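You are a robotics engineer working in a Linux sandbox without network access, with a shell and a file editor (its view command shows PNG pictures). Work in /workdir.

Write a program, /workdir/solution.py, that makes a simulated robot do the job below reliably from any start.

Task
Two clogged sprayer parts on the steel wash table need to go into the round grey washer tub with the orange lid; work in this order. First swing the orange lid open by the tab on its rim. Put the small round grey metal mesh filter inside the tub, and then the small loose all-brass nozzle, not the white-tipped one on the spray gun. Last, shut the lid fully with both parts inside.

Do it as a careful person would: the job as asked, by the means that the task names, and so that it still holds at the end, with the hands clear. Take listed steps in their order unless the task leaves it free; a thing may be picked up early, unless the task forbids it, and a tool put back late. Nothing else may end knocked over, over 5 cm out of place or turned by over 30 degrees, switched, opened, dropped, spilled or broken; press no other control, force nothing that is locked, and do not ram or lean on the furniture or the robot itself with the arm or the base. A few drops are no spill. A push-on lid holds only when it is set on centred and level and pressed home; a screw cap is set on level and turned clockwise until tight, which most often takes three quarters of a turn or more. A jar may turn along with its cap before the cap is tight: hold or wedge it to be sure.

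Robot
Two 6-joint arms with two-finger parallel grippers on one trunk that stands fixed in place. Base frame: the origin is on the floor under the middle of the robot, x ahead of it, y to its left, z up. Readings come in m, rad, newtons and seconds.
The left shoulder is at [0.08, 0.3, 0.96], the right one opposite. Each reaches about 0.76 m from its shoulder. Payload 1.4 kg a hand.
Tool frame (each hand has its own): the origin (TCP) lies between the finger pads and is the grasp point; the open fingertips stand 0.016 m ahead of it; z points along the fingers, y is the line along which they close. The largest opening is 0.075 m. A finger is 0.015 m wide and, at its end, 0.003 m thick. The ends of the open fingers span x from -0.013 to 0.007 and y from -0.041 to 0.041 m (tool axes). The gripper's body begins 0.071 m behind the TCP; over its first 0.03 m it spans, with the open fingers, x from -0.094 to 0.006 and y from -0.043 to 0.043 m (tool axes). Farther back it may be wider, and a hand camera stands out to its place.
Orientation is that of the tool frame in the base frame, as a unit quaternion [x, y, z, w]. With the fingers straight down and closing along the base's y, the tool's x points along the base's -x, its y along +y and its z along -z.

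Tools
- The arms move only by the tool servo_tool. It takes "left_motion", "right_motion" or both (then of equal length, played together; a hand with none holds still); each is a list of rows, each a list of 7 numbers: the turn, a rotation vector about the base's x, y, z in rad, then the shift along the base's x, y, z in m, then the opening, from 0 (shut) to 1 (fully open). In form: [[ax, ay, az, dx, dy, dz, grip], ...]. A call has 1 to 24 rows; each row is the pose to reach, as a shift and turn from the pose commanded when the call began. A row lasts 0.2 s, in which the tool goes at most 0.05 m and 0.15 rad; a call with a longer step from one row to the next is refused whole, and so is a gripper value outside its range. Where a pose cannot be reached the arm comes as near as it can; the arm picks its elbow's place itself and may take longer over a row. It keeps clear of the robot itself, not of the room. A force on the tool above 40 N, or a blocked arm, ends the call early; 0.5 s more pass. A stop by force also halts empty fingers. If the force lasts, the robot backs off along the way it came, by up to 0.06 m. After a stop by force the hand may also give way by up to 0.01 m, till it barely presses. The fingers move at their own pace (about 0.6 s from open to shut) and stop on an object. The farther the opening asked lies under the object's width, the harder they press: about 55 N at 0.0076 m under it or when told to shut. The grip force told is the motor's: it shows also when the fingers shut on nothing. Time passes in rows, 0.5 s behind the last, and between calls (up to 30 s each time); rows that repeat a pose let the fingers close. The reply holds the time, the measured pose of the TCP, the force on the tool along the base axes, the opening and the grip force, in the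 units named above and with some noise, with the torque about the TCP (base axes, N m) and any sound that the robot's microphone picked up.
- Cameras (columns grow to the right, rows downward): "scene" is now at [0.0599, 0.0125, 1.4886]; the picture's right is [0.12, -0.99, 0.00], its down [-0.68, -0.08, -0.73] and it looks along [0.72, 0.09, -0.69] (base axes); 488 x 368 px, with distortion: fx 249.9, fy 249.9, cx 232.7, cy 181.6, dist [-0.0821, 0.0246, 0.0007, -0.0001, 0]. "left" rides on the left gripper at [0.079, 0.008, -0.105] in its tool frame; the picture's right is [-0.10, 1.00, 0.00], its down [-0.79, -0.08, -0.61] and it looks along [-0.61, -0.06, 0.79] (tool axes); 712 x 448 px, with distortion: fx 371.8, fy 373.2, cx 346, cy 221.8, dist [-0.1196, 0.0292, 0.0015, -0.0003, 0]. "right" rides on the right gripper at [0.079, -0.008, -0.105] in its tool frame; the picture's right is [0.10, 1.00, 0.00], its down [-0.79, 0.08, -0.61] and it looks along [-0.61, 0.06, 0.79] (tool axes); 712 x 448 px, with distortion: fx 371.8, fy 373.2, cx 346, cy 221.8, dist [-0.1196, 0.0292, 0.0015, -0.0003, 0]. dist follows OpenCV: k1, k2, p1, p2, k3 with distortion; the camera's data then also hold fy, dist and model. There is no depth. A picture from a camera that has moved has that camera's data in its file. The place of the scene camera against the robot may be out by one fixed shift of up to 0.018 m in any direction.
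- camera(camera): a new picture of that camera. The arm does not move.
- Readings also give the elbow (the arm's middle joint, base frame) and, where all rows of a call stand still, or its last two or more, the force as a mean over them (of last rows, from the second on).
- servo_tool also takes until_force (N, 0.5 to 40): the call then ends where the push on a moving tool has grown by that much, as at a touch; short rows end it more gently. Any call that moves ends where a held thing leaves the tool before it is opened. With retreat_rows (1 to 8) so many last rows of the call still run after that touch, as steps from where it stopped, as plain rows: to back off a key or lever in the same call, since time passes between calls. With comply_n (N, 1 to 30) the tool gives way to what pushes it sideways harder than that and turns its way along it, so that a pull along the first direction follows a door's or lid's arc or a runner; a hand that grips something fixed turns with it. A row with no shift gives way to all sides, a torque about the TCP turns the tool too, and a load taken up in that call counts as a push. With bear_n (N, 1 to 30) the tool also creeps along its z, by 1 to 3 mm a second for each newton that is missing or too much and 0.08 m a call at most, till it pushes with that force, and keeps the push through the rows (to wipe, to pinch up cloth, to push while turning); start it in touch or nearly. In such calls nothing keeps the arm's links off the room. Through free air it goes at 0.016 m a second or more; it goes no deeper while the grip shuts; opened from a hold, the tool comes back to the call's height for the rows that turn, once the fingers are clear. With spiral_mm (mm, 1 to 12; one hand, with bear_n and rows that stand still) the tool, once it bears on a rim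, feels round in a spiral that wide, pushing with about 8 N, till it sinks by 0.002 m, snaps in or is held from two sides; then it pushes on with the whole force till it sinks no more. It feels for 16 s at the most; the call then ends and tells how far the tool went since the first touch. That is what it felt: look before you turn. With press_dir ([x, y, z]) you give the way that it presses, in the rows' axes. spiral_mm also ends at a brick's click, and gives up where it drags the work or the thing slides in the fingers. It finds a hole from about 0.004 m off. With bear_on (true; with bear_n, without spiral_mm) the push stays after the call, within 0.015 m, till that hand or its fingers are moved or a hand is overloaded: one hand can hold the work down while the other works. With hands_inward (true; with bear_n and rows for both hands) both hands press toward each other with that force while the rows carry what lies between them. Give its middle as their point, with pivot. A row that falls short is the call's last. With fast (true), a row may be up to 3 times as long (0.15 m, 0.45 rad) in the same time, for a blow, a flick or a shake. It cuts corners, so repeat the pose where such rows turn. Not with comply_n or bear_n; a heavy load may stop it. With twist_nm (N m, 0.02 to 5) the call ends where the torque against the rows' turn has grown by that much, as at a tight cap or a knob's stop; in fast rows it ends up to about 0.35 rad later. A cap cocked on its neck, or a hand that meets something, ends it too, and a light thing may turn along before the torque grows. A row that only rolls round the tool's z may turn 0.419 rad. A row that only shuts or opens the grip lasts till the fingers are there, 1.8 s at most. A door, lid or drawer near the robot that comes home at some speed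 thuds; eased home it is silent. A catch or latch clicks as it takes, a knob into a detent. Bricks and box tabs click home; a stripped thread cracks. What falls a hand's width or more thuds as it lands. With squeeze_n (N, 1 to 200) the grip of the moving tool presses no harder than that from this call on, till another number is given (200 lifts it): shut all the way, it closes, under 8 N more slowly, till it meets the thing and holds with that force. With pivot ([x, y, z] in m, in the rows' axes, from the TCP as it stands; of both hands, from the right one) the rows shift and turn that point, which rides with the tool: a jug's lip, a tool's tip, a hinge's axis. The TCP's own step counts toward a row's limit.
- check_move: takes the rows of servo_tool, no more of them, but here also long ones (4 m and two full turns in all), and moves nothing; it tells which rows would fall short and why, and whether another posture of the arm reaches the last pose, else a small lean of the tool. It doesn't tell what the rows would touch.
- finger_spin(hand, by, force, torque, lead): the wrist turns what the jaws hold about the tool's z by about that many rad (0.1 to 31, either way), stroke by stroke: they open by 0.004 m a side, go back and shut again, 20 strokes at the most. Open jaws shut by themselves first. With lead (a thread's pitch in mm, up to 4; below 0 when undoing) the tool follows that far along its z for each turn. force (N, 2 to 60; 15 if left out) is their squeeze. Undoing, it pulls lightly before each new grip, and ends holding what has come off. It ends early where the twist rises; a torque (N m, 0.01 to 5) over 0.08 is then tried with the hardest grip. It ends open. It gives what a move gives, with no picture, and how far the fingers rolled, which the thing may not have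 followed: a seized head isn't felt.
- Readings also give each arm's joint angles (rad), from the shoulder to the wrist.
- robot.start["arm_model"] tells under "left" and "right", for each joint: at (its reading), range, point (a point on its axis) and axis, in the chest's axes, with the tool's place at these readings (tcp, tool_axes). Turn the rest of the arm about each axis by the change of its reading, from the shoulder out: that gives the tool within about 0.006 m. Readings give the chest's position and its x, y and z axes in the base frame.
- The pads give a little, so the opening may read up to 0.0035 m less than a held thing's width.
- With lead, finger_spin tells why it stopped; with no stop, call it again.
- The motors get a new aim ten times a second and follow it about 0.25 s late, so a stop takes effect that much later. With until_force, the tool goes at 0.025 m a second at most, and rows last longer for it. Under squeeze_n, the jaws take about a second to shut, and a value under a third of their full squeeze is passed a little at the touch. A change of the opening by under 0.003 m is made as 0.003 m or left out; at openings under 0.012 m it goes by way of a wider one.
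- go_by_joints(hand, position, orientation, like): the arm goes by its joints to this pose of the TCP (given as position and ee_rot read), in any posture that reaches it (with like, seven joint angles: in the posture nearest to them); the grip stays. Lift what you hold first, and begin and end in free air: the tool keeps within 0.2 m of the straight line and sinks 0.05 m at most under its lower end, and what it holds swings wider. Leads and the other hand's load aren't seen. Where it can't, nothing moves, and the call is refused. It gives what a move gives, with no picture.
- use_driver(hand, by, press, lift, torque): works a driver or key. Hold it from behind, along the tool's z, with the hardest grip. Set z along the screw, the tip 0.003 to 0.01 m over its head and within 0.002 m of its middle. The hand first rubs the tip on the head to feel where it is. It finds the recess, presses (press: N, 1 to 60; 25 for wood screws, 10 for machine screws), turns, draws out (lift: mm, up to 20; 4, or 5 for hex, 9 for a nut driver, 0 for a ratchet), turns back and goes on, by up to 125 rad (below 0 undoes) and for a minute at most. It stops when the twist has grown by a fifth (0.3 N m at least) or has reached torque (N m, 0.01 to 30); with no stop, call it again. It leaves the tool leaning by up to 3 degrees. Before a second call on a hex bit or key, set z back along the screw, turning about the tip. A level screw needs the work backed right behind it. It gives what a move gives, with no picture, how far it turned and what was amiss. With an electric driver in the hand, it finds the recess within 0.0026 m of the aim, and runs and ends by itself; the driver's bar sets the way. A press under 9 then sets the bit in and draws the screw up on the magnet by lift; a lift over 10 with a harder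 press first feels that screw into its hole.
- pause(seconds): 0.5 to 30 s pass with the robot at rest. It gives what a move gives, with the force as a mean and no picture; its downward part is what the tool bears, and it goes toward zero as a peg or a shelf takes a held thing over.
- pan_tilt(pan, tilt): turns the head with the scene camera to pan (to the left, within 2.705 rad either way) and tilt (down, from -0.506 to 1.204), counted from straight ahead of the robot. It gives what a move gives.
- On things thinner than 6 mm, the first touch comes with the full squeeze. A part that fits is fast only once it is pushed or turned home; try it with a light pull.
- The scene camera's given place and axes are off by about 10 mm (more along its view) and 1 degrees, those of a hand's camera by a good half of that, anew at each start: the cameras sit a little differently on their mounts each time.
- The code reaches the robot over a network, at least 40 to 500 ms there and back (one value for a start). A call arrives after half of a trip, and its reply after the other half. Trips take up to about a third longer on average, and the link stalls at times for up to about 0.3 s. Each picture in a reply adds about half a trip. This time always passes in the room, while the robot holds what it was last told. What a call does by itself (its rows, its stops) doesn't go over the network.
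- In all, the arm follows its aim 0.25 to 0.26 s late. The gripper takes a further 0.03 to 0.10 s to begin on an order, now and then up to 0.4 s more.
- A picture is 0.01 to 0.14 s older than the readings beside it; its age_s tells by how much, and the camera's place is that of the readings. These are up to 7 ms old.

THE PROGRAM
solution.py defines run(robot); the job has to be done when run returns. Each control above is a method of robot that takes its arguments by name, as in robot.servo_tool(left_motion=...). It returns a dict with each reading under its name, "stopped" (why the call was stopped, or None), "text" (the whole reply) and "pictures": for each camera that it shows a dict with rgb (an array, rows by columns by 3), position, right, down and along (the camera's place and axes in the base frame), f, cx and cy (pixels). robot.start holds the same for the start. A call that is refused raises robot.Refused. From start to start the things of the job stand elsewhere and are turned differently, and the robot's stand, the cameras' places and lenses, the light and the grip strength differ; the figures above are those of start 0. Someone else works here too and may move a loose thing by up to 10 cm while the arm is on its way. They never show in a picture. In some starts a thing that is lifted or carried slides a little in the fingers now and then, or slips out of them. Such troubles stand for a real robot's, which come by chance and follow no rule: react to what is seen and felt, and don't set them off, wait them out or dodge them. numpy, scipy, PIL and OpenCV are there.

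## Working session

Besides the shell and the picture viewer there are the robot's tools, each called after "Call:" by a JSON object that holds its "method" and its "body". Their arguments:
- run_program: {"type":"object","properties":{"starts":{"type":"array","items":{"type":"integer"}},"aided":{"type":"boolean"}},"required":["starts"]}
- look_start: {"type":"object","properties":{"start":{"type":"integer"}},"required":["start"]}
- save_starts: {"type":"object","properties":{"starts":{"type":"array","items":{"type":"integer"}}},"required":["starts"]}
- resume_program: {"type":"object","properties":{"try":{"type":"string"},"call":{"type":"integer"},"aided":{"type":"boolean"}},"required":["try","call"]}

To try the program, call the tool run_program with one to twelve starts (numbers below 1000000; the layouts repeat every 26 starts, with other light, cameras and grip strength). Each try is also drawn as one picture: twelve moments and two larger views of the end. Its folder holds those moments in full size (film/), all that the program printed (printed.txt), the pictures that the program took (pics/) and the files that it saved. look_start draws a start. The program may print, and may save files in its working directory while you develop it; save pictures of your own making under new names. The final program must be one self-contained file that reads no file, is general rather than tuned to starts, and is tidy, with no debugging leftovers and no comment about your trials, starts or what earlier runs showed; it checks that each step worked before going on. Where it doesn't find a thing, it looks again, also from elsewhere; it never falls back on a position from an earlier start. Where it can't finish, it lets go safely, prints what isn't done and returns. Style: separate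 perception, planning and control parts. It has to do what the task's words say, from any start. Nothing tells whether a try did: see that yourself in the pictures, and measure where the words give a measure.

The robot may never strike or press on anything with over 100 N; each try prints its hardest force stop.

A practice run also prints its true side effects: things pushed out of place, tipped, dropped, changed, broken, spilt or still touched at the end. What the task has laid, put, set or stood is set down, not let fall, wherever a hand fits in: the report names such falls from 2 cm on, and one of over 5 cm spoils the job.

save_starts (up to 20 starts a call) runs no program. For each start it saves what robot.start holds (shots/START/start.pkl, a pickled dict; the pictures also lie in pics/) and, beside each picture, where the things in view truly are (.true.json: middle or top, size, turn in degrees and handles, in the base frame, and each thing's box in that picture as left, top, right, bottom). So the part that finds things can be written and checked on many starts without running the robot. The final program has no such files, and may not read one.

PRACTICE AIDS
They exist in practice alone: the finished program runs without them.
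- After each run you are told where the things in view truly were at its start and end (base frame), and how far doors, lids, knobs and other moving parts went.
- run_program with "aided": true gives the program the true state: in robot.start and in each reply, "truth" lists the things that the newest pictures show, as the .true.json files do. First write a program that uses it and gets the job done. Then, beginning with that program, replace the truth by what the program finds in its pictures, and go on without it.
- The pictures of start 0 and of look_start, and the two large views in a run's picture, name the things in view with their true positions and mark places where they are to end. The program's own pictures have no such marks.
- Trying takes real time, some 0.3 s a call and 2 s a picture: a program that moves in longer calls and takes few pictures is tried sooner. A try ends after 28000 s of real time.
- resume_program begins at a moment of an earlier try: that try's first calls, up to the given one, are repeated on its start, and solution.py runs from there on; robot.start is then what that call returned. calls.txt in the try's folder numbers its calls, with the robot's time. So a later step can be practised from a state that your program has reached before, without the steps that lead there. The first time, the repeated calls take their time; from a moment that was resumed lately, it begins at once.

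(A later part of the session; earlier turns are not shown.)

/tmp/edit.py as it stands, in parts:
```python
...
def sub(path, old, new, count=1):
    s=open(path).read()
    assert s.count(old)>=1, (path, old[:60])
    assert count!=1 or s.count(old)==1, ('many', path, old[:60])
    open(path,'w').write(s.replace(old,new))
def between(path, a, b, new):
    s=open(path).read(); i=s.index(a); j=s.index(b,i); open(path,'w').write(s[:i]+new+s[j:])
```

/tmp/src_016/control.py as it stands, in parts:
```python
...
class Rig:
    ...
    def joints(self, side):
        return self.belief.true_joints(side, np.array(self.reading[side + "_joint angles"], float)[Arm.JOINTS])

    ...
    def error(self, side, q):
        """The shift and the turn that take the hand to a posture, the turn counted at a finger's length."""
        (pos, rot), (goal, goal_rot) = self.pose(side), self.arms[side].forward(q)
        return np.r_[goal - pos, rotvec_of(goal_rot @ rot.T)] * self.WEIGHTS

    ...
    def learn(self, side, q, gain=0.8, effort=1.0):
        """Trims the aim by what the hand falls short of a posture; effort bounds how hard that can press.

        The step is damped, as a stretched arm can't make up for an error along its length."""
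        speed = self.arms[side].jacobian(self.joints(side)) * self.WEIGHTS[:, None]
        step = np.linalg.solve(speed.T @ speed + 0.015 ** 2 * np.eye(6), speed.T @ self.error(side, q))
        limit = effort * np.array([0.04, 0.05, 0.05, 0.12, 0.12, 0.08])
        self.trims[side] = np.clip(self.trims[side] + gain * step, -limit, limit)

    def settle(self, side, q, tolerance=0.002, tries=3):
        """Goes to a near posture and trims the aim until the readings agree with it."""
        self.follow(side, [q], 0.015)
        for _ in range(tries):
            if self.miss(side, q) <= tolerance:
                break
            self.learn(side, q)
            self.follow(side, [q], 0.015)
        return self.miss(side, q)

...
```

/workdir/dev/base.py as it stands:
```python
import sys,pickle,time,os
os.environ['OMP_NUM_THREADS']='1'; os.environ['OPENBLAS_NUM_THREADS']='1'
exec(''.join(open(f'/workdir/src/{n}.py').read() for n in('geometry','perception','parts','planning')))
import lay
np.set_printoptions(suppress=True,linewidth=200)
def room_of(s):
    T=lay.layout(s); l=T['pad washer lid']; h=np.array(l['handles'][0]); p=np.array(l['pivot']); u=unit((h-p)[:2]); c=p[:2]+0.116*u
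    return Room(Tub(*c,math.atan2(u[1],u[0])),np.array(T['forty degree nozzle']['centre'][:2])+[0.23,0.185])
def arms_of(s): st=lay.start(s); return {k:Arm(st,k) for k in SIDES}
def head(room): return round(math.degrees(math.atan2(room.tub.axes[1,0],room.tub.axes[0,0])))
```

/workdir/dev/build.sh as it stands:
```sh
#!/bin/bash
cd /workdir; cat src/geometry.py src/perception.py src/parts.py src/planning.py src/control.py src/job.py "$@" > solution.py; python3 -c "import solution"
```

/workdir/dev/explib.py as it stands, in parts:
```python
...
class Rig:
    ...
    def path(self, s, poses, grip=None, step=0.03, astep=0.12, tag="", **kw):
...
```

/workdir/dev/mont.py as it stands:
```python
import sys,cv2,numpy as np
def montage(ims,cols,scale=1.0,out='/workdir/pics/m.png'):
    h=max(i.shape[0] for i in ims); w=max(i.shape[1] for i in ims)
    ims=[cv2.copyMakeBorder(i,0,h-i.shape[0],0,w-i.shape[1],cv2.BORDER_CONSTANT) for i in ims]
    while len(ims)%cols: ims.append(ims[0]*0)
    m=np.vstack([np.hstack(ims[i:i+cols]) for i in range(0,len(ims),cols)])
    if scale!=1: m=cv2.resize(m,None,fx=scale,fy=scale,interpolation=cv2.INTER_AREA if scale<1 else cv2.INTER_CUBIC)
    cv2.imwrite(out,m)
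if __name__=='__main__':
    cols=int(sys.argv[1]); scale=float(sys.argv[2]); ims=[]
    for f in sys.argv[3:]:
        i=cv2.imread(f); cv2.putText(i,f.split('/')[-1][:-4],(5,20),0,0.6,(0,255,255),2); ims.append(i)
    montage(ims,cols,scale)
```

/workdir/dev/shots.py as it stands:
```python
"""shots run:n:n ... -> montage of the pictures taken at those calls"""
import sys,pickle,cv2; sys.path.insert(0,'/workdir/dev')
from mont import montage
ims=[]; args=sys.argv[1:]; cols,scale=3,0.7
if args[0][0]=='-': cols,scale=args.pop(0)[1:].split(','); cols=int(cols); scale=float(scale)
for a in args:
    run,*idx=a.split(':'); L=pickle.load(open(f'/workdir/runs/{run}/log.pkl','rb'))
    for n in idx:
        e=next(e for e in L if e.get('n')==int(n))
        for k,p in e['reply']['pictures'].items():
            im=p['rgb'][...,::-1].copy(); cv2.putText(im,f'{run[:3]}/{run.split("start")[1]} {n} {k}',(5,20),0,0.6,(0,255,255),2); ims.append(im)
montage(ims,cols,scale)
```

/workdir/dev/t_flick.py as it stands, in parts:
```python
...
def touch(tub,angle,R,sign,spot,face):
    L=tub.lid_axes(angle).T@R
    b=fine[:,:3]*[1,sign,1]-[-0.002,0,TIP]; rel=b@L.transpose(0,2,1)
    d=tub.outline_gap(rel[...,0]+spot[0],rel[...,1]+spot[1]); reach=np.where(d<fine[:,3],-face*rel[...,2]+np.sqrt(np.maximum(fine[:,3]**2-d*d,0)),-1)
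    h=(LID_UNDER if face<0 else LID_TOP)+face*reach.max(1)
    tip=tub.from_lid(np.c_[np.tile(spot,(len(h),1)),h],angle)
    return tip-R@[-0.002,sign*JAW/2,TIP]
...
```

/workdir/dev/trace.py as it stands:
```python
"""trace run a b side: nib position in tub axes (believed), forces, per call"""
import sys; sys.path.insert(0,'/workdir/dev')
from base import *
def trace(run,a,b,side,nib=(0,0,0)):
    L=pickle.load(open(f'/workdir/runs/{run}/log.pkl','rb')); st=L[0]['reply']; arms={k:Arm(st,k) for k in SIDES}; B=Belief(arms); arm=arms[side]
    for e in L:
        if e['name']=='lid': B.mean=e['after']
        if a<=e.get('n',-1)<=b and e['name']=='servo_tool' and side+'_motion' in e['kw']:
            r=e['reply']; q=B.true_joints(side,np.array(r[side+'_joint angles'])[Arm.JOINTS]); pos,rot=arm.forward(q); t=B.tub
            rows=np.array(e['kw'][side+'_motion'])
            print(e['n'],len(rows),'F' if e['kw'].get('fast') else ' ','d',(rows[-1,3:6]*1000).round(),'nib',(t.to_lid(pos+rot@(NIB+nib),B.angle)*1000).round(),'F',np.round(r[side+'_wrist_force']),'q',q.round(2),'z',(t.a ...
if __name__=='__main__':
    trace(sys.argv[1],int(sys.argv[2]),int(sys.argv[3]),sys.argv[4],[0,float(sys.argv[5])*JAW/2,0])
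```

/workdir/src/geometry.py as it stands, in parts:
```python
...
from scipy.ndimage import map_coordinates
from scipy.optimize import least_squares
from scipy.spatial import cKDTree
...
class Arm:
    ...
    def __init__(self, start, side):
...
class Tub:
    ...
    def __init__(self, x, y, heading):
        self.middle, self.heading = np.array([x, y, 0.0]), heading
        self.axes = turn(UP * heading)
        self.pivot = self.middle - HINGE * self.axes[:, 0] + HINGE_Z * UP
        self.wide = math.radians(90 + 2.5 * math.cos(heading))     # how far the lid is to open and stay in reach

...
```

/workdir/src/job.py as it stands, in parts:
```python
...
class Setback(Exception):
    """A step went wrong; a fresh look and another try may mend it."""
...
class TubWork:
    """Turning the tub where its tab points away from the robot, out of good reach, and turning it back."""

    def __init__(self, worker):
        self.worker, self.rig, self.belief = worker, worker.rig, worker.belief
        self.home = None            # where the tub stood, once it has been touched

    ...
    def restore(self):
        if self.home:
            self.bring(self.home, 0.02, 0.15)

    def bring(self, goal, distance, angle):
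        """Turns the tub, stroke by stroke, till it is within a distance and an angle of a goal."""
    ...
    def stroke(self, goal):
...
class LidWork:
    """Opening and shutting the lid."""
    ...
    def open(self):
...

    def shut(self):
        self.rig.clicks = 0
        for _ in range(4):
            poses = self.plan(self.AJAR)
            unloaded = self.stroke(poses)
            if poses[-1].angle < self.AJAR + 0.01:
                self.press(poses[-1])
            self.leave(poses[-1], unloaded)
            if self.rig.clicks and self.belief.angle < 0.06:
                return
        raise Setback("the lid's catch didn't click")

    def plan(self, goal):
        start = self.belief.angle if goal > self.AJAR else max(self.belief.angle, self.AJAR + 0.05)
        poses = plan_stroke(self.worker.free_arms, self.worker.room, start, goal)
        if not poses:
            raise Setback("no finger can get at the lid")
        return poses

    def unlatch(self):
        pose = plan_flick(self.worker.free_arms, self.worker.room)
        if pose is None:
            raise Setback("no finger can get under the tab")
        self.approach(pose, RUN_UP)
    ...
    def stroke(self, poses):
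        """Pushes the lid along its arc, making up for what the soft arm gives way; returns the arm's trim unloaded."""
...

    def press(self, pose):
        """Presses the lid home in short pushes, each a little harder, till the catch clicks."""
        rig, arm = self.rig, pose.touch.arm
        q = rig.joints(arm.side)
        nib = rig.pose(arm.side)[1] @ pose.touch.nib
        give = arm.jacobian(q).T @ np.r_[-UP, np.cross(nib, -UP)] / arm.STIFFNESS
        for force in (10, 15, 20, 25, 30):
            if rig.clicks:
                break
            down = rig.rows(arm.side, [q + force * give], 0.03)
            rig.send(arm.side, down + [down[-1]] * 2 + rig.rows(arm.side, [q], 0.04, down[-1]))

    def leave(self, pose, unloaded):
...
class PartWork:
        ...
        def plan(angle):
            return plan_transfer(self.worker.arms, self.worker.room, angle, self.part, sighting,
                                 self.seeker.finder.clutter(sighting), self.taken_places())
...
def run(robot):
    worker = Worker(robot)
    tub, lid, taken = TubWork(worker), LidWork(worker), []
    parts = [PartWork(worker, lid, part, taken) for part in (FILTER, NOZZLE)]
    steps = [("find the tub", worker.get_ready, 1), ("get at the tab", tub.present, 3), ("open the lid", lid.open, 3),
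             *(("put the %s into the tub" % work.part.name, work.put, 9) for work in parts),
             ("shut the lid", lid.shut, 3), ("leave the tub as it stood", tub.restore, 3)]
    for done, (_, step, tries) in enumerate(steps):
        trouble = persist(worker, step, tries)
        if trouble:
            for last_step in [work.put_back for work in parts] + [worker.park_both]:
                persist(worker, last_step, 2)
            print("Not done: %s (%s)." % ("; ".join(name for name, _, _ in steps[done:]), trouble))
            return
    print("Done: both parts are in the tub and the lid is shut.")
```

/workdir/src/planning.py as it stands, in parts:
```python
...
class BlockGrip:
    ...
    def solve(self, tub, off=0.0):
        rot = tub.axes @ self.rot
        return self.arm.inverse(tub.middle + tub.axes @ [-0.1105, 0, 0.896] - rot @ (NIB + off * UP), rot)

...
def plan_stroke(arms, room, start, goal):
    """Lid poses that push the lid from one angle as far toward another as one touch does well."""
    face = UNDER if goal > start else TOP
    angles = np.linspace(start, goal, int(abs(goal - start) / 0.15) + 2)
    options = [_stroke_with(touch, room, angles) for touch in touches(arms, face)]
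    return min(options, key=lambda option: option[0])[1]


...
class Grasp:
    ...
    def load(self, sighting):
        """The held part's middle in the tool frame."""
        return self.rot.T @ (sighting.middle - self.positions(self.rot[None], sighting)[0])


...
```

Call:
{"method": "run_program", "body": {"starts": [8,1,9,14,15,16], "aided": true}}

```text
start 8: the program ran to its end; ended at 461 s after 301 calls; force stops 1, the hardest at 40 N; side effects: none; picture: runs/017_start8/film.png
truly, at the start (base frame, m): pad washer lid middle [0.498, 0.161, 0.917], turned to -0.0 degrees (shut 0.0, open 95.0); foam cannon mesh filter middle [0.48, -0.088, 0.808], turned 75.0 degrees; pad washer middle [0.491, 0.161, 0.855], turned 89.0 degrees; clogged brass nozzle middle [0.523, 0.336, 0.817], turned 96.0 degrees; wash sponge middle [0.45, -0.33, 0.817]; pad washer crank middle [0.494, 0.198, 0.945], turned to -0.0 degrees (shut 0.0, open 360.0); spray gun trigger middle [0.534, -0.468, 0.816], turned to -0.0 degrees (shut 0.0, open 18.0); air blow gun middle [0.55, 0.452, 0.812], turned 61.0 degrees; spray gun middle [0.527, -0.345, 0.816], turned 86.0 degrees; forty degree nozzle middle [0.59, -0.135, 0.816], turned 90.0 degrees
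truly, at the end (base frame, m): pad washer lid middle [0.488, 0.153, 0.918], turned to 0.6 degrees (shut 0.0, open 95.0); pad washer middle [0.48, 0.153, 0.855], turned 88.0 degrees; pad washer crank middle [0.483, 0.19, 0.947], turned to 0.5 degrees (shut 0.0, open 360.0); air blow gun middle [0.55, 0.452, 0.812], turned 61.0 degrees; wash sponge middle [0.45, -0.33, 0.817]; air blow gun trigger middle [0.512, 0.445, 0.812], turned to -0.0 degrees (shut 0.0, open 18.0); spray gun trigger middle [0.534, -0.468, 0.816], turned to -0.0 degrees (shut 0.0, open 18.0); spray gun middle [0.527, -0.345, 0.816], turned 86.0 degrees; forty degree nozzle middle [0.59, -0.135, 0.816], turned 90.0 degrees
truly, parts that move: pad washer lid turns from 0 (shut) to 95 (open) degrees: -0 at the start, -0 to 92.1 on the way, 0.6 at the end; pad washer crank turns from 0 (shut) to 360 (open) degrees: -0 at the start, -1.3 to 0.7 on the way, 0.5 at the end; spray gun trigger turns from 0 (shut) to 18 (open) degrees: -0 at the start, -0 to -0 on the way, -0 at the end; air blow gun trigger turns from 0 (shut) to 18 (open) degrees: -0 at the start, -0 to -0 on the way, -0 at the end; foamer vent button slides from 0 (shut) to 3 (open) mm: -0 at the start, -0 to -0 on the way, -0 at the end; foamer pump slides from 0 (shut) to 55 (open) mm: -0 at the start, -0 to -0 on the way, -0 at the end; foamer thumb trigger slides from 0 (shut) to 3 (open) mm: -0 at the start, -0 to -0 on the way, -0 at the end; sprung scrubbing wheel slides from 0 (shut) to 24 (open) mm: -0 at the start, -0 to 16.9 on the way, 15.3 at the end
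setback: the lid was in the way of the brass nozzle
Done: both parts are in the tub and the lid is shut.

start 1: the program ran to its end; ended at 331 s after 223 calls; force stops 0; side effects: none; picture: runs/017_start1/film.png
truly, at the start (base frame, m): pad washer lid middle [0.528, 0.068, 0.917], turned to -0.0 degrees (shut 0.0, open 95.0); foam cannon mesh filter middle [0.435, -0.124, 0.808], turned -81.0 degrees; pad washer middle [0.521, 0.066, 0.855], turned 105.0 degrees; clogged brass nozzle middle [0.469, 0.264, 0.817], turned 89.0 degrees; wash sponge middle [0.45, -0.38, 0.817]; air blow gun middle [0.55, 0.402, 0.812], turned 61.0 degrees; air blow gun trigger middle [0.512, 0.395, 0.812], turned to -0.0 degrees (shut 0.0, open 18.0); pad washer crank middle [0.513, 0.102, 0.945], turned to -0.0 degrees (shut 0.0, open 360.0); forty degree nozzle middle [0.59, -0.185, 0.816], turned 90.0 degrees; spray gun trigger middle [0.534, -0.518, 0.816], turned to -0.0 degrees (shut 0.0, open 18.0); spray gun middle [0.527, -0.395, 0.816], turned 86.0 degrees; microfiber towel middle [0.825, 0.34, 0.803], its own corners [[0.911, 0.253, 0.801], [0.912, 0.26, 0.803], [0.907, 0.259, 0.804], [0.903, 0.257, 0.806]], 27% lying open
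truly, at the end (base frame, m): pad washer lid middle [0.526, 0.064, 0.918], turned to 0.4 degrees (shut 0.0, open 95.0); pad washer middle [0.519, 0.062, 0.855], turned 105.0 degrees; wash sponge middle [0.45, -0.38, 0.817]; air blow gun middle [0.55, 0.402, 0.812], turned 61.0 degrees; air blow gun trigger middle [0.512, 0.395, 0.812], turned to -0.0 degrees (shut 0.0, open 18.0); spray gun trigger middle [0.534, -0.518, 0.816], turned to -0.0 degrees (shut 0.0, open 18.0); spray gun middle [0.527, -0.395, 0.816], turned 86.0 degrees; pad washer crank middle [0.511, 0.098, 0.946], turned to 0.7 degrees (shut 0.0, open 360.0); forty degree nozzle middle [0.59, -0.185, 0.816], turned 90.0 degrees
truly, parts that move: pad washer lid turns from 0 (shut) to 95 (open) degrees: -0 at the start, -0 to 91.4 on the way, 0.4 at the end; air blow gun trigger turns from 0 (shut) to 18 (open) degrees: -0 at the start, -0 to -0 on the way, -0 at the end; pad washer crank turns from 0 (shut) to 360 (open) degrees: -0 at the start, -0.2 to 1 on the way, 0.7 at the end; spray gun trigger turns from 0 (shut) to 18 (open) degrees: -0 at the start, -0 to -0 on the way, -0 at the end; foamer vent button slides from 0 (shut) to 3 (open) mm: -0 at the start, -0 to -0 on the way, -0 at the end; foamer pump slides from 0 (shut) to 55 (open) mm: -0 at the start, -0 to -0 on the way, -0 at the end; foamer thumb trigger slides from 0 (shut) to 3 (open) mm: -0 at the start, -0 to -0 on the way, -0 at the end; blower trigger slides from 0 (shut) to 3 (open) mm: -0 at the start, -0 to -0 on the way, -0 at the end
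Done: both parts are in the tub and the lid is shut.

start 9: the program ran to its end; ended at 313 s after 180 calls; force stops 0; side effects: none; picture: runs/017_start9/film.png
truly, at the start (base frame, m): pad washer lid middle [0.609, -0.008, 0.917], turned to -0.0 degrees (shut 0.0, open 95.0); foam cannon mesh filter middle [0.45, -0.243, 0.808], turned -71.0 degrees; pad washer middle [0.607, -0.001, 0.855], turned 12.0 degrees; clogged brass nozzle middle [0.597, 0.264, 0.817], turned -92.0 degrees; wash sponge middle [0.5, -0.38, 0.817]; air blow gun middle [0.6, 0.402, 0.812], turned 61.0 degrees; forty degree nozzle middle [0.64, -0.185, 0.816], turned 90.0 degrees; spray gun trigger middle [0.584, -0.518, 0.816], turned to -0.0 degrees (shut 0.0, open 18.0); spray gun middle [0.577, -0.395, 0.816], turned 86.0 degrees; pad washer crank middle [0.644, 0.005, 0.945], turned to -0.0 degrees (shut 0.0, open 360.0)
truly, at the end (base frame, m): pad washer lid middle [0.609, -0.008, 0.917], turned to 0.0 degrees (shut 0.0, open 95.0); pad washer middle [0.608, 0.0, 0.855], turned 13.0 degrees; wash sponge middle [0.5, -0.38, 0.817]; air blow gun middle [0.6, 0.402, 0.812], turned 61.0 degrees; air blow gun trigger middle [0.562, 0.395, 0.812], turned to -0.0 degrees (shut 0.0, open 18.0); spray gun trigger middle [0.584, -0.518, 0.816], turned to -0.0 degrees (shut 0.0, open 18.0); spray gun middle [0.577, -0.395, 0.816], turned 86.0 degrees; forty degree nozzle middle [0.64, -0.185, 0.816], turned 90.0 degrees
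truly, parts that move: pad washer lid turns from 0 (shut) to 95 (open) degrees: -0 at the start, -0 to 91.4 on the way, 0 at the end; spray gun trigger turns from 0 (shut) to 18 (open) degrees: -0 at the start, -0 to -0 on the way, -0 at the end; pad washer crank turns from 0 (shut) to 360 (open) degrees: -0 at the start, -0.1 to 1.1 on the way, 0.8 at the end; air blow gun trigger turns from 0 (shut) to 18 (open) degrees: -0 at the start, -0 to -0 on the way, -0 at the end; foamer pump slides from 0 (shut) to 55 (open) mm: -0 at the start, -0 to -0 on the way, -0 at the end; foamer vent button slides from 0 (shut) to 3 (open) mm: -0 at the start, -0 to -0 on the way, -0 at the end; foamer thumb trigger slides from 0 (shut) to 3 (open) mm: -0 at the start, -0 to -0 on the way, -0 at the end; blower trigger slides from 0 (shut) to 3 (open) mm: -0 at the start, -0 to -0 on the way, -0 at the end
setback: the mesh filter is not where it was
Done: both parts are in the tub and the lid is shut.

start 14: the program ran to its end; ended at 355 s after 209 calls; force stops 0; side effects: none; picture: runs/017_start14/film.png
truly, at the start (base frame, m): pad washer lid middle [0.592, 0.01, 0.917], turned to -0.0 degrees (shut 0.0, open 95.0); foam cannon mesh filter middle [0.454, -0.164, 0.808], turned 86.0 degrees; pad washer middle [0.592, 0.003, 0.855], turned -176.0 degrees; clogged brass nozzle middle [0.469, 0.164, 0.817], turned 75.0 degrees; wash sponge middle [0.5, -0.38, 0.817]; air blow gun middle [0.6, 0.402, 0.812], turned 61.0 degrees; air blow gun trigger middle [0.562, 0.395, 0.812], turned to -0.0 degrees (shut 0.0, open 18.0); forty degree nozzle middle [0.64, -0.185, 0.816], turned 90.0 degrees; spray gun trigger middle [0.584, -0.518, 0.816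], turned to -0.0 degrees (shut 0.0, open 18.0); spray gun middle [0.577, -0.395, 0.816], turned 86.0 degrees; pad washer crank middle [0.555, 0.002, 0.945], turned to -0.0 degrees (shut 0.0, open 360.0)
truly, at the end (base frame, m): pad washer lid middle [0.588, 0.009, 0.917], turned to -0.0 degrees (shut 0.0, open 95.0); foam cannon mesh filter middle [0.589, 0.027, 0.82], turned 95.0 degrees; pad washer middle [0.589, 0.002, 0.855], turned -174.0 degrees; clogged brass nozzle middle [0.652, 0.039, 0.829], turned 7.0 degrees; wash sponge middle [0.5, -0.38, 0.817]; air blow gun middle [0.6, 0.402, 0.812], turned 61.0 degrees; air blow gun trigger middle [0.562, 0.395, 0.812], turned to -0.0 degrees (shut 0.0, open 18.0); spray gun trigger middle [0.584, -0.518, 0.816], turned to -0.0 degrees (shut 0.0, open 18.0); spray gun middle [0.577, -0.395, 0.816], turned 86.0 degrees; forty degree nozzle middle [0.64, -0.185, 0.816], turned 90.0 degrees; pad washer crank middle [0.552, 0.0, 0.945], turned to 1.0 degrees (shut 0.0, open 360.0)
truly, parts that move: pad washer lid turns from 0 (shut) to 95 (open) degrees: -0 at the start, -0 to 90 on the way, -0 at the end; air blow gun trigger turns from 0 (shut) to 18 (open) degrees: -0 at the start, -0 to -0 on the way, -0 at the end; spray gun trigger turns from 0 (shut) to 18 (open) degrees: -0 at the start, -0 to -0 on the way, -0 at the end; pad washer crank turns from 0 (shut) to 360 (open) degrees: -0 at the start, -0 to 1.8 on the way, 1 at the end; foamer vent button slides from 0 (shut) to 3 (open) mm: -0 at the start, -0 to -0 on the way, -0 at the end; foamer pump slides from 0 (shut) to 55 (open) mm: -0 at the start, -0 to -0 on the way, -0 at the end; foamer thumb trigger slides from 0 (shut) to 3 (open) mm: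 -0 at the start, -0 to -0 on the way, -0 at the end; sprung scrubbing wheel slides from 0 (shut) to 24 (open) mm: -0 at the start, -0 to -0 on the way, -0 at the end
setback: the lid was in the way of the mesh filter
Done: both parts are in the tub and the lid is shut.

start 15: the program ran to its end; ended at 275 s after 194 calls; force stops 0; side effects: none; picture: runs/017_start15/film.png
truly, at the start (base frame, m): pad washer lid middle [0.552, -0.047, 0.917], turned to -0.0 degrees (shut 0.0, open 95.0); foam cannon mesh filter middle [0.411, -0.28, 0.808], turned 63.0 degrees; pad washer middle [0.559, -0.046, 0.855], turned -82.0 degrees; clogged brass nozzle middle [0.419, 0.171, 0.817], turned 90.0 degrees; air blow gun middle [0.55, 0.352, 0.812], turned 61.0 degrees; air blow gun trigger middle [0.512, 0.345, 0.812], turned to -0.0 degrees (shut 0.0, open 18.0); wash sponge middle [0.45, -0.43, 0.817]; forty degree nozzle middle [0.59, -0.235, 0.816], turned 90.0 degrees; pad washer crank middle [0.562, -0.082, 0.945], turned to -0.0 degrees (shut 0.0, open 360.0); spray gun trigger middle [0.534, -0.568, 0.816], turned to -0.0 degrees (shut 0.0, open 18.0); spray gun middle [0.527, -0.445, 0.816], turned 86.0 degrees; microfiber towel middle [0.825, 0.29, 0.803], its own corners [[0.911, 0.203, 0.801], [0.912, 0.21, 0.803], [0.907, 0.209, 0.804], [0.903, 0.207, 0.806]], 27% lying open
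truly, at the end (base frame, m): pad washer lid middle [0.549, -0.045, 0.917], turned to 0.0 degrees (shut 0.0, open 95.0); pad washer middle [0.556, -0.044, 0.855], turned -83.0 degrees; wash sponge middle [0.45, -0.43, 0.817]; air blow gun middle [0.55, 0.352, 0.812], turned 61.0 degrees; air blow gun trigger middle [0.512, 0.345, 0.812], turned to -0.0 degrees (shut 0.0, open 18.0); spray gun trigger middle [0.534, -0.568, 0.816], turned to -0.0 degrees (shut 0.0, open 18.0); spray gun middle [0.527, -0.445, 0.816], turned 86.0 degrees; forty degree nozzle middle [0.59, -0.235, 0.816], turned 90.0 degrees; pad washer crank middle [0.558, -0.081, 0.945], turned to -0.6 degrees (shut 0.0, open 360.0)
truly, parts that move: pad washer lid turns from 0 (shut) to 95 (open) degrees: -0 at the start, -0 to 87.7 on the way, 0 at the end; air blow gun trigger turns from 0 (shut) to 18 (open) degrees: -0 at the start, -0 to -0 on the way, -0 at the end; pad washer crank turns from 0 (shut) to 360 (open) degrees: -0 at the start, -1 to -0 on the way, -0.6 at the end; spray gun trigger turns from 0 (shut) to 18 (open) degrees: -0 at the start, -0 to -0 on the way, -0 at the end; foamer vent button slides from 0 (shut) to 3 (open) mm: -0 at the start, -0 to -0 on the way, -0 at the end; foamer pump slides from 0 (shut) to 55 (open) mm: -0 at the start, -0 to -0 on the way, -0 at the end; foamer thumb trigger slides from 0 (shut) to 3 (open) mm: -0 at the start, -0 to -0 on the way, -0 at the end; sprung scrubbing wheel slides from 0 (shut) to 24 (open) mm: -0 at the start, -0 to 16.9 on the way, 16.9 at the end
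setback: the brass nozzle is not where it was
Done: both parts are in the tub and the lid is shut.

start 16: the program ran to its end; ended at 262 s after 165 calls; force stops 0; side effects: none; picture: runs/017_start16/film.png
truly, at the start (base frame, m): pad washer lid middle [0.48, 0.013, 0.917], turned to -0.0 degrees (shut 0.0, open 95.0); foam cannon mesh filter middle [0.419, -0.173, 0.808], turned 89.0 degrees; pad washer middle [0.482, 0.02, 0.855], turned -16.0 degrees; clogged brass nozzle middle [0.462, 0.212, 0.817], turned 40.0 degrees; air blow gun middle [0.5, 0.352, 0.812], turned 61.0 degrees; air blow gun trigger middle [0.462, 0.345, 0.812], turned to -0.0 degrees (shut 0.0, open 18.0); wash sponge middle [0.4, -0.43, 0.817]; forty degree nozzle middle [0.54, -0.235, 0.816], turned 90.0 degrees; spray gun trigger middle [0.484, -0.568, 0.816], turned to -0.0 degrees (shut 0.0, open 18.0); spray gun middle [0.477, -0.445, 0.816], turned 86.0 degrees; pad washer crank middle [0.516, 0.008, 0.945], turned to -0.0 degrees (shut 0.0, open 360.0); microfiber towel middle [0.775, 0.29, 0.803], its own corners [[0.861, 0.203, 0.801], [0.862, 0.21, 0.803], [0.857, 0.209, 0.804], [0.853, 0.207, 0.806]], 27% lying open; pump foamer middle [0.762, -0.05, 0.907], turned -90.0 degrees
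truly, at the end (base frame, m): pad washer lid middle [0.48, 0.013, 0.917], turned to 0.0 degrees (shut 0.0, open 95.0); pad washer middle [0.482, 0.02, 0.855], turned -16.0 degrees; wash sponge middle [0.4, -0.43, 0.817]; air blow gun trigger middle [0.462, 0.345, 0.812], turned to -0.0 degrees (shut 0.0, open 18.0); air blow gun middle [0.5, 0.352, 0.812], turned 61.0 degrees; spray gun trigger middle [0.484, -0.568, 0.816], turned to -0.0 degrees (shut 0.0, open 18.0); spray gun middle [0.477, -0.445, 0.816], turned 86.0 degrees; forty degree nozzle middle [0.54, -0.235, 0.816], turned 90.0 degrees; blower trigger middle [0.8, -0.495, 0.971], slid to -0.0 (shut 0.0, open 0.003); pad washer crank middle [0.516, 0.009, 0.945], turned to 0.8 degrees (shut 0.0, open 360.0); fifteen degree nozzle middle [0.855, -0.43, 1.075], turned 90.0 degrees; twenty-five degree nozzle middle [0.855, -0.5, 1.075], turned 90.0 degrees
truly, parts that move: pad washer lid turns from 0 (shut) to 95 (open) degrees: -0 at the start, -0 to 89.7 on the way, 0 at the end; air blow gun trigger turns from 0 (shut) to 18 (open) degrees: -0 at the start, -0 to -0 on the way, -0 at the end; spray gun trigger turns from 0 (shut) to 18 (open) degrees: -0 at the start, -0 to -0 on the way, -0 at the end; pad washer crank turns from 0 (shut) to 360 (open) degrees: -0 at the start, -0.1 to 1.2 on the way, 0.8 at the end; blower trigger slides from 0 (shut) to 3 (open) mm: -0 at the start, -0 to -0 on the way, -0 at the end; foamer pump slides from 0 (shut) to 55 (open) mm: -0 at the start, -0 to -0 on the way, -0 at the end; foamer thumb trigger slides from 0 (shut) to 3 (open) mm: -0 at the start, -0 to -0 on the way, -0 at the end; foamer vent button slides from 0 (shut) to 3 (open) mm: -0 at the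 start, -0 to -0 on the way, -0 at the end
setback: the mesh filter is not where it was
Done: both parts are in the tub and the lid is shut.
```

```bash
cd /workdir && for r in 017_start8 017_start1 016_start2; do echo == $r; tac runs/$r/notes.txt | sed '/plan_stroke/q' | tac | cut -c1-180; done; grep MOVED runs/017_*/notes.txt | grep -v "from tub 0.0" | cut -c10-200
```

```text
== 017_start8
214 plan_stroke left1 cost 1.5 92>3 (8s)
215 route left legs 3 clear 32 (1s)
217    lid left True [44 56  2  8] angle 92.0+-0.3 true [  0.495   0.165 -72.651  92.107] err [11.7  4.7 -0.5]
221    lid left True [39 52  2  8] angle 91.9+-0.3 true [  0.495   0.165 -72.651  92.107] err [11.3  5.  -0.7]
238    ! ['heard: click', 'stopped in row 11 (left hand): the force on the tool passed its limit at 40 N (the readings are from after the stop); the commanded pose is now the me', 
240    lid left True [41 52  3 35] angle 0.5+-0.4 true [  0.495   0.165 -72.651   0.   ] err [13.5  6.3  0.9]
242    lid scene True [114 114   2   5] angle -0.7+-0.7 true [  0.495   0.165 -72.651   0.   ] err [11.3  7.5 -0.2]
242 plan_turn left up [-0.84  0.   -0.54] -73>-1 (0s)
245    lid left True [34 34 12  9] angle -0.1+-0.4 true [  0.495   0.165 -72.651   0.   ] err [13.3  4.6 -0.7]
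249 settle miss 16.6 (0s)
253 settle miss 18.6 (0s)
257 settle miss 24.9 (0s)
257 MOVED pad washer [0.494, 0.168, 0.855] -> [0.486, 0.151, 0.855] tilt 0 from tub 0.016
258 set_grip left 0.000 -> 0.0000 tip z 0.8761 (0s)
262    lid scene True [115 115   2  11] angle -0.0+-0.4 true [  0.491   0.145 -67.562   0.4  ] err [14.3  4.6 -0.9]
265    lid scene True [115 115   0   5] angle 0.0+-0.7 true [  0.491   0.145 -67.562   0.4  ] err [14.1  4.7 -0.9]
265 plan_turn left up [-0.84  0.   -0.54] -68>-1 (0s)
268    lid left True [32 32  8  7] angle 1.3+-0.4 true [  0.491   0.145 -67.562   0.4  ] err [12.6  4.  -1.8]
272 settle miss 15.9 (0s)
276 settle miss 13.4 (0s)
280 settle miss 14.9 (0s)
281 set_grip left 0.000 -> 0.0603 tip z 0.8847 (0s)
282 learn miss 12.7 trim [-0.004  0.025 -0.056  0.08  -0.06   0.002] (0s)
283 learn miss 13.4 trim [-0.01   0.008 -0.058  0.062 -0.064  0.04 ] (0s)
284 learn miss 14.8 trim [-0.021 -0.008 -0.056  0.03  -0.068  0.085] (0s)
285 learn miss 16.6 trim [-0.032 -0.023 -0.054 -0.004 -0.061  0.13 ] (0s)
286 learn miss 14.3 trim [-0.038 -0.03  -0.048 -0.049 -0.05   0.154] (0s)
298    lid scene True [92 93  1 11] angle 1.2+-0.4 true [ 0.482  0.154 -1.718  0.6  ] err [12.7  3.5 -1.2]
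299 route left legs 2 clear 41 (0s)
301    lid scene True [114 115   0   5] angle 1.0+-0.7 true [ 0.482  0.154 -1.718  0.6  ] err [13.1  3.5 -1.1]
== 017_start1
168 plan_stroke left1 cost 1.5 92>3 (7s)
169 route left legs 3 clear 37 (1s)
172    lid left True [43 56  5 12] angle 91.9+-0.4 true [  0.527   0.066 -80.825  91.407] err [7.9 4.4 0.3]
176    lid left True [35 56  2 10] angle 91.8+-0.4 true [  0.527   0.066 -80.825  91.407] err [7.4 4.7 0.1]
191    ! ['heard: click']
193    lid left True [36 50  6 36] angle -0.7+-0.8 true [  0.527   0.066 -80.825   0.   ] err [10.2  1.6  3.4]
195    lid scene True [115 115   3   5] angle -0.5+-0.9 true [  0.527   0.066 -80.825   0.   ] err [10.   5.1  1.4]
195 plan_turn left up [-0.84  0.   -0.54] -79>16 (0s)
198    lid left True [30 40  3  9] angle -1.0+-0.4 true [  0.527   0.066 -80.825   0.   ] err [10.5  3.5  1.9]
204 set_grip left 0.000 -> 0.0602 tip z 0.8957 (0s)
221    lid scene True [92 93  1  9] angle -0.8+-0.4 true [ 0.521  0.062 15.155  0.4  ] err [13.3  4.9  0. ]
221 route left legs 2 clear 54 (0s)
223    lid scene True [117 118   1   5] angle 0.2+-0.8 true [ 0.521  0.062 15.155  0.4  ] err [10.9  4.   0.1]
== 016_start2
214 plan_stroke left1 cost 1.5 91>3 (9s)
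216 route left legs 4 clear 34 (1s)
218    lid left True [39 56  4 10] angle 90.7+-0.4 true [  0.521   0.058 -87.716  91.107] err [-3.   0.8  0. ]
221    lid left True [31 51  7  9] angle 90.7+-0.3 true [  0.521   0.058 -87.716  91.107] err [-3.3  2.4 -0.2]
239    ! ['heard: click']
241    lid left True [40 40  2 48] angle 0.5+-0.7 true [  0.521   0.058 -87.716   0.   ] err [-8.1  0.8 -0.2]
243    lid scene True [115 115   1   5] angle 0.1+-0.8 true [  0.521   0.058 -87.716   0.   ] err [-4.7  1.7 -0.5]
243 plan_turn left up [-0.78  0.   -0.62] -88>-4 (0s)
246    lid left False [22 43  4  8] angle 0.1+-0.8 true [  0.521   0.058 -87.716   0.   ] err [-4.7  1.7 -0.5]
247    lid scene True [115 115   0   4] angle -0.1+-0.6 true [  0.521   0.058 -87.716   0.   ] err [-4.3  1.8 -0.6]
256 set_grip left 0.000 -> 0.0599 tip z 0.8952 (0s)
272    lid scene True [81 82  0 10] angle 0.0+-0.6 true [ 0.511  0.05  -5.143  0.1  ] err [-3.8  2.5  0.2]
272 route left legs 2 clear 72 (0s)
274    lid scene True [114 115   0   5] angle 0.3+-0.7 true [ 0.511  0.05  -5.143  0.1  ] err [-4.2  2.2  0.3]
start15/notes.txt:121 MOVED clogged brass nozzle [0.419, 0.171, 0.817] -> [0.417, 0.108, 0.817] tilt 0 from tub 0.205
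start16/notes.txt: 63 MOVED foam cannon mesh filter [0.419, -0.173, 0.808] -> [0.466, -0.188, 0.808] tilt 0 from tub 0.207
start16/notes.txt: 65 MOVED foam cannon mesh filter [0.474, -0.191, 0.808] -> [0.491, -0.196, 0.808] tilt 0 from tub 0.215
start9/notes.txt: 70 MOVED foam cannon mesh filter [0.45, -0.243, 0.808] -> [0.455, -0.179, 0.808] tilt 0 from tub 0.233
start9/notes.txt: 71 MOVED foam cannon mesh filter [0.455, -0.179, 0.808] -> [0.457, -0.148, 0.808] tilt 0 from tub 0.210
```

```bash
cd /workdir && python3 dev/trace.py 017_start8 243 286 left 0 | cut -c1-170 | awk 'NR<=16 || NR%2==0'; python3 dev/shots.py -2,0.7 017_start8:245:268; python3 - <<'EOF'
import pickle
L=pickle.load(open('/workdir/runs/017_start8/log.pkl','rb'))
for e in L:
    if e.get('n') in (248,257): print(e['reply']['text'][:900])
EOF
```

```text
243 1   d [0. 0. 0.] nib [-132.   -6.  162.] F [2. 0. 0.] q [-0.26 -0.18  1.76  0.71  1.61  0.01] z [-0.01  0.75 -0.66] y [-1.    0.    0.02] 
244 14   d [  35.  -74. -168.] nib [-35.  -8. -11.] F [ 0. -1.  0.] q [-0.35  0.45  1.67  1.03  0.64 -1.61] z [ 0.8   0.03 -0.6 ] y [-0.03  1.    0.02] 
246 1   d [-0. -0.  4.] nib [-34.  -7. -13.] F [-1. -2. -0.] q [-0.34  0.47  1.66  1.02  0.64 -1.61] z [ 0.8   0.03 -0.6 ] y [-0.02  1.    0.03] 
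247 2   d [ 3. -3.  9.] nib [-31.  -6.  -2.] F [-6. -5. -2.] q [-0.35  0.49  1.6   1.09  0.59 -1.62] z [ 0.83  0.02 -0.55] y [-0.03  1.   -0.01] 
248 1   d [-4. -4. -4.] nib [-28. -12.  -5.] F [-0.  0.  1.] q [-0.35  0.51  1.6   1.12  0.57 -1.64] z [ 0.84 -0.   -0.54] y [-0.02  1.   -0.03] 
249 1   d [-2. -1. -1.] nib [-28. -13.  -6.] F [-3. -2.  0.] q [-0.35  0.51  1.6   1.13  0.57 -1.65] z [ 0.84 -0.01 -0.54] y [-0.02  1.   -0.04] 
250 2   d [  3. -16. -12.] nib [-13. -13. -17.] F [1. 2. 2.] q [-0.31  0.51  1.64  1.04  0.57 -1.59] z [ 0.84 -0.01 -0.54] y [-0.01  1.   -0.04] 
251 1   d [ 0. -2. -0.] nib [-12. -14. -18.] F [2. 2. 1.] q [-0.3   0.51  1.65  1.03  0.57 -1.58] z [ 0.84 -0.02 -0.54] y [-0.01  1.   -0.05] 
252 1   d [-1. -1.  0.] nib [-12. -14. -18.] F [-0.  1.  2.] q [-0.3   0.51  1.65  1.04  0.57 -1.59] z [ 0.84 -0.02 -0.54] y [-0.01  1.   -0.04] 
253 1   d [-0. -1.  0.] nib [-10. -15. -18.] F [1. 1. 1.] q [-0.3   0.51  1.65  1.04  0.57 -1.59] z [ 0.84 -0.02 -0.54] y [-0.    1.   -0.04] 
254 2   d [  3. -16. -12.] nib [ -6. -14. -33.] F [-1.  5.  0.] q [-0.28  0.51  1.7   0.94  0.6  -1.51] z [ 0.83 -0.01 -0.56] y [-0.03  1.   -0.05] 
255 1   d [ 1. -9.  3.] nib [ -5. -15. -35.] F [ 0.  6. -2.] q [-0.27  0.51  1.7   0.93  0.61 -1.5 ] z [ 0.82 -0.01 -0.58] y [-0.02  1.   -0.06] 
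256 1   d [ 2. -7.  5.] nib [ -3. -17. -37.] F [-6.  5. -2.] q [-0.27  0.51  1.7   0.93  0.62 -1.5 ] z [ 0.82 -0.02 -0.58] y [-0.02  1.   -0.06] 
257 1   d [ 0. -3.  1.] nib [ -3. -15. -36.] F [ 2. 10.  1.] q [-0.27  0.51  1.7   0.92  0.62 -1.5 ] z [ 0.82 -0.02 -0.58] y [-0.02  1.   -0.05] 
258 1   d [0. 0. 0.] nib [  8. -13. -38.] F [-1.  3. -1.] q [-0.24  0.51  1.71  0.89  0.62 -1.51] z [ 0.82 -0.02 -0.58] y [ 0.02  1.   -0.02] 
259 2   d [-12.  -6. -20.] nib [ 12. -20. -45.] F [ 5. 11.  0.] q [-0.23  0.51  1.75  0.85  0.61 -1.51] z [ 0.82 -0.03 -0.57] y [ 0.03  1.   -0.02] 
261 3   d [-22.  21.  19.] nib [  3. -54. -30.] F [-1. -2. -1.] q [-0.27  0.5   1.74  1.09  0.56 -1.64] z [ 0.85 -0.12 -0.52] y [ 0.06  0.99 -0.13] 
264 16   d [  7. 103. 159.] nib [-155.   19.  159.] F [5. 2. 4.] q [-0.28 -0.18  1.76  0.74  1.6  -0.01] z [ 0.05  0.73 -0.68] y [-1.    0.09  0.03] 
267 13   d [  23. -101. -165.] nib [-36.  -6.  -8.] F [ 1. -0.  2.] q [-0.29  0.3   1.88  0.77  0.65 -1.37] z [ 0.8   0.04 -0.6 ] y [-0.04  1.    0.02] 
270 2   d [ 5. -3. 10.] nib [-30.  -4.   0.] F [-6. -4. -1.] q [-0.29  0.34  1.82  0.84  0.6  -1.42] z [ 0.83  0.02 -0.56] y [-0.02  1.    0.01] 
272 1   d [-2. -1. -1.] nib [-29. -12.  -6.] F [-0. -1. -0.] q [-0.3   0.36  1.82  0.88  0.58 -1.43] z [ 0.84 -0.01 -0.54] y [-0.01  1.   -0.04] 
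274 1   d [ 0. -1. -1.] nib [-13. -10. -15.] F [-1.  1.  1.] q [-0.25  0.37  1.85  0.78  0.58 -1.37] z [ 0.84 -0.01 -0.54] y [-0.    1.   -0.03] 
276 1   d [-0.  1. -0.] nib [-12. -11. -15.] F [-0.  1.  1.] q [-0.25  0.37  1.85  0.78  0.58 -1.36] z [ 0.84 -0.02 -0.54] y [-0.    1.   -0.03] 
278 1   d [ 0.  0. -0.] nib [  5. -11. -27.] F [-6. -3.  1.] q [-0.2   0.38  1.88  0.67  0.59 -1.29] z [ 0.84 -0.02 -0.54] y [ 0.    1.   -0.03] 
280 1   d [ 0. -0.  2.] nib [  4. -11. -29.] F [-1. -0.  0.] q [-0.2   0.38  1.89  0.66  0.59 -1.28] z [ 0.84 -0.02 -0.55] y [-0.    1.   -0.04] 
282 4   d [-15.  -5.  -3.] nib [  4. -18. -30.] F [5. 3. 0.] q [-0.19  0.27  2.06  0.42  0.63 -1.1 ] z [ 0.83  0.08 -0.55] y [-0.1  1.  -0. ] 
284 4   d [-8. -7.  5.] nib [  9. -47. -30.] F [ 4.  1. -3.] q [-0.1   0.05  2.36  0.09  0.81 -0.74] z [ 0.78  0.25 -0.58] y [-0.3   0.95 -0.  ] 
286 5   d [-3. -8.  7.] nib [ 16. -72. -28.] F [  4.  -1. -10.] q [ 0.03 -0.14  2.56 -0.12  1.07 -0.38] z [ 0.69  0.42 -0.59] y [-0.53  0.85 -0.02] 
clock: 395.5
left_position: [0.4424, 0.3123, 0.9178]
left_ee_rot: [0.485, 0.722, -0.326, 0.371]
left_wrist_force: [-0.4, 0.0, 1.2]
left_torque: [0.07, 0.05, 0.0]
left_width: 0.075
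left_grip_force: 0.0
left_joint angles: [-0.349, 0.517, 0.0, 1.602, 1.173, 0.545, -1.618]
left_elbow: [0.2009, 0.351, 1.19]
right_position: [0.4156, -0.3993, 1.0966]
right_ee_rot: [0.111, 0.899, -0.065, 0.418]
right_wrist_force: [-0.3, -1.0, 0.5]
right_torque: [-0.01, 0.01, 0.03]
right_width: 0.075
right_grip_force: 0.1
right_joint angles: [-0.265, -0.192, 0.0, 1.74, 0.719, 1.58, -0.024]
right_elbow: [0.031, -0.292, 1.2191]
left joints allow a turn about the tool's z of: [0.349, -3.84]
chest position: [0.0, 0.0, 0.9601]
chest axes: [[1.0, 0.0, 0.0], [0.0, 1.0, 0.0], [0.0, 0.0, 1.0]]
head pan, tilt: [-0.002, 0.78]
stops so far: 1, the hardest at 40 N
clock: 403.7
left_position: [0.4447, 0.2872, 0.8859]
left_ee_rot: [0.487, 0.734, -0.322, 0.346]
left_wrist_force: [1.8, 10.4, 1.2]
left_torque: [0.15, -0.05, 0.28]
left_width: 0.0749
left_grip_force: 0.0
left_joint angles: [-0.269, 0.52, 0.0, 1.702, 0.97, 0.586, -1.47]
left_elbow: [0.206, 0.3401, 1.189]
right_position: [0.4156, -0.3993, 1.0966]
right_ee_rot: [0.111, 0.899, -0.065, 0.418]
right_wrist_force: [0.2, 0.2, -0.7]
right_torque: [0.01, 0.01, 0.03]
right_width: 0.075
right_grip_force: 0.1
right_joint angles: [-0.265, -0.192, 0.0, 1.74, 0.719, 1.58, -0.024]
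right_elbow: [0.031, -0.292, 1.2191]
left joints allow a turn about the tool's z of: [0.524, -3.665]
chest position: [-0.0001, 0.0002, 0.9601]
chest axes: [[1.0, 0.0, 0.0001], [0.0, 1.0, -0.0002], [-0.0001, 0.0002, 1.0]]
head pan, tilt: [-0.002, 0.78]
stops so far: 1, the hardest at 40 N
```

```bash
cd /workdir && python3 - <<'EOF'
import sys; sys.path.insert(0,'dev')
from edit import *
J='src/job.py'; C='src/control.py'; G='src/geometry.py'
sub(G,"from scipy.optimize import least_squares","from scipy.optimize import least_squares, lsq_linear")
between(C,"        step = np.linalg.solve(speed.T","    def settle(",'''        limit, trim = effort * np.array([0.04, 0.06, 0.07, 0.13, 0.12, 0.09]), self.trims[side]
        step = lsq_linear(np.vstack([speed, 0.015 * np.eye(6)]), np.r_[gain * self.error(side, q), np.zeros(6)],
                          (-limit - trim, limit - trim), method="bvls").x
        self.trims[side] = trim + step

''')
between(J,"    def shut(self):","    def plan(self, goal):",'''    def shut(self):
        self.rig.clicks = 0
        for _ in range(4):
            self.push_down((10, 15, 20, 25, 30))
            if self.rig.clicks and self.belief.angle < 0.06:
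                return
        raise Setback("the lid's catch didn't click")

    def seat(self):
        """Presses the shut lid down once more, after a pinch on its hinge has lifted it against the catch."""
        self.rig.clicks = 0
        self.push_down((10,))
        if self.belief.angle > 0.03:
            self.shut()

    def push_down(self, forces):
        poses = self.plan(self.AJAR)
        unloaded = self.stroke(poses)
        if poses[-1].angle < self.AJAR + 0.01:
            self.press(poses[-1], forces)
        self.leave(poses[-1], unloaded)

''')
sub(J,"    def press(self, pose):","    def press(self, pose, forces):")
sub(J,"        for force in (10, 15, 20, 25, 30):\n","        for force in forces:\n")
sub(J,'''    def __init__(self, worker):
        self.worker, self.rig, self.belief = worker, worker.rig, worker.belief
        self.home = None ''','''    def __init__(self, worker, lid):
        self.worker, self.rig, self.belief, self.lid = worker, worker.rig, worker.belief, lid
        self.home = None ''')
sub(J,'''            self.bring(self.home, 0.02, 0.15)
''','''            self.bring(self.home, 0.02, 0.15)
            self.lid.seat()
''')
sub(J,'''    tub, lid, taken = TubWork(worker), LidWork(worker), []
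''','''    lid, taken = LidWork(worker), []
    tub = TubWork(worker, lid)
''')
EOF
dev/build.sh dev/wrap.py; cd dev; cat > t_seat.py <<'EOF'
from base import *
for s in (1,2,4,8,12,19):
    r=room_of(s); P=plan_stroke(arms_of(s),r,math.radians(2.5)+0.05,math.radians(2.5))
    print(s,'%s%2d c%4.1f'%(P[0].touch.arm.side[0],P[0].touch.finger,P[-1].cost),[p.spot.round(3) for p in P],(r.tub.axes@P[-1].rot)[:,2].round(2),P[-1].joints(r.tub).round(2))
EOF
python3 t_seat.py; cd ..; grep -h "look" runs/017_*/notes.txt | cut -c1-130 | grep -E "MISS|scene" | head -50
```

```text
1 l 0 c 0.1 [array([ 0.239, -0.005]), array([ 0.24 , -0.005])] [ 0.65 -0.17 -0.75] [ 0.44  0.8   1.06  0.56  1.69 -1.17]
2 l 0 c 0.1 [array([ 0.239, -0.005]), array([ 0.24 , -0.005])] [ 0.57 -0.4  -0.72] [ 0.46  0.77  1.14  0.47  1.47 -1.42]
4 r 0 c 0.1 [array([0.24 , 0.001]), array([0.24 , 0.001])] [ 0.63  0.06 -0.77] [0.34 0.84 0.98 0.64 1.73 1.76]
8 l 0 c 0.1 [array([ 0.24 , -0.002]), array([ 0.241, -0.002])] [ 0.65 -0.17 -0.75] [ 0.34  0.59  1.41  0.41  1.63 -1.25]
12 r 0 c 0.5 [array([0.239, 0.007]), array([0.24 , 0.007])] [ 0.56  0.52 -0.64] [ 0.44  0.93  0.88  0.48  1.34 -1.25]
19 l 0 c 1.7 [array([ 0.241, -0.007]), array([ 0.241, -0.007])] [ 0.67 -0.52 -0.53] [ 0.4   0.98  0.9   0.28  1.35 -1.19]
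 92 look m scene 0.52 [ 0.609 -0.457  0.808] next 0.44 MISS [(1, np.float64(0.44))] [0.435, -0.124, 0.808] (1s)
129 look b scene 0.76 [0.481 0.267 0.817] next 0.61 err [12.   2.5  0. ] tilt 0 (1s)
 66 look m scene 0.54 [ 0.646 -0.462  0.808] next 0.53 MISS [(2, np.float64(0.51))] [0.454, -0.164, 0.808] (1s)
141 look m right 0.33 [ 0.641 -0.046  0.813] next 0.31 MISS [] [0.589, 0.027, 0.82] (1s)
148 look b scene 0.77 [0.477 0.161 0.817] next 0.53 err [ 7.9 -3.4  0. ] tilt 0 (1s)
179 look b left 0.20L [0.667 0.005 0.819] MISS [] [0.652, 0.039, 0.829] (2s)
 72 look m scene 0.54 [ 0.415 -0.278  0.808] next 0.45 err [3.6 2.4 0. ] tilt 0 (1s)
 75 look m right 0.28 [ 0.586 -0.525  0.805] next 0.25 MISS [] [0.411, -0.28, 0.808] (1s)
108 look m right 0.24 [ 0.606 -0.014  0.82 ] next 0.24 MISS [] [0.532, -0.04, 0.82] (1s)
113 look b scene 0.77 [0.418 0.171 0.817] next 0.46 err [-1.5 -0.2 -0. ] tilt 0 (1s)
124 look b left -0.07 [0.404 0.154 0.818] MISS [] [0.417, 0.108, 0.817] (0s)
160 look b left 0.00 [ 0.451 -0.111  0.821] next 0.00 MISS [] [0.523, -0.093, 0.829] (2s)
 59 look m scene 0.55 [ 0.421 -0.171  0.808] next 0.39 err [1.6 2.4 0. ] tilt 0 (1s)
 65 look m right 0.09 [ 0.434 -0.187  0.807] MISS [] [0.474, -0.191, 0.808] (0s)
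 98 look m right 0.25 [0.473 0.083 0.819] next 0.24 MISS [] [0.473, -0.01, 0.82] (1s)
103 look b scene 0.76 [0.464 0.215 0.817] next 0.47 err [ 1.5  3.1 -0. ] tilt 0 (1s)
 83 look m scene 0.51 [0.723 0.375 0.808] next 0.50 MISS [(3, np.float64(0.4))] [0.48, -0.088, 0.808] (1s)
 86 look m left 0.22 [0.635 0.21  0.803] next 0.20 MISS [] [0.48, -0.088, 0.808] (0s)
119 look m right 0.24 [0.537 0.218 0.821] next 0.20 MISS [] [0.513, 0.142, 0.82] (1s)
127 look b scene 0.44 [ 0.597 -0.144  0.817] next 0.36 MISS [] [0.523, 0.336, 0.817] (1s)
130 look b right 0.00 [ 0.572 -0.58   0.815] next 0.00 MISS [] [0.523, 0.336, 0.817] (1s)
 62 look m scene 0.55 [ 0.538 -0.571  0.808] next 0.53 MISS [(2, np.float64(0.52))] [0.45, -0.243, 0.808] (1s)
 73 look m right 0.14 [ 0.417 -0.239  0.8  ] MISS [] [0.457, -0.148, 0.808] (0s)
108 look m right 0.08 [0.561 0.019 0.819] next 0.01 MISS [] [0.647, -0.03, 0.82] (1s)
113 look b scene 0.76 [0.592 0.27  0.817] next 0.53 err [-4.9  5.7  0. ] tilt 0 (1s)
146 look b left 0.00 [ 0.507 -0.047  0.819] next -0.40 MISS [] [0.603, -0.014, 0.829] (2s)
```

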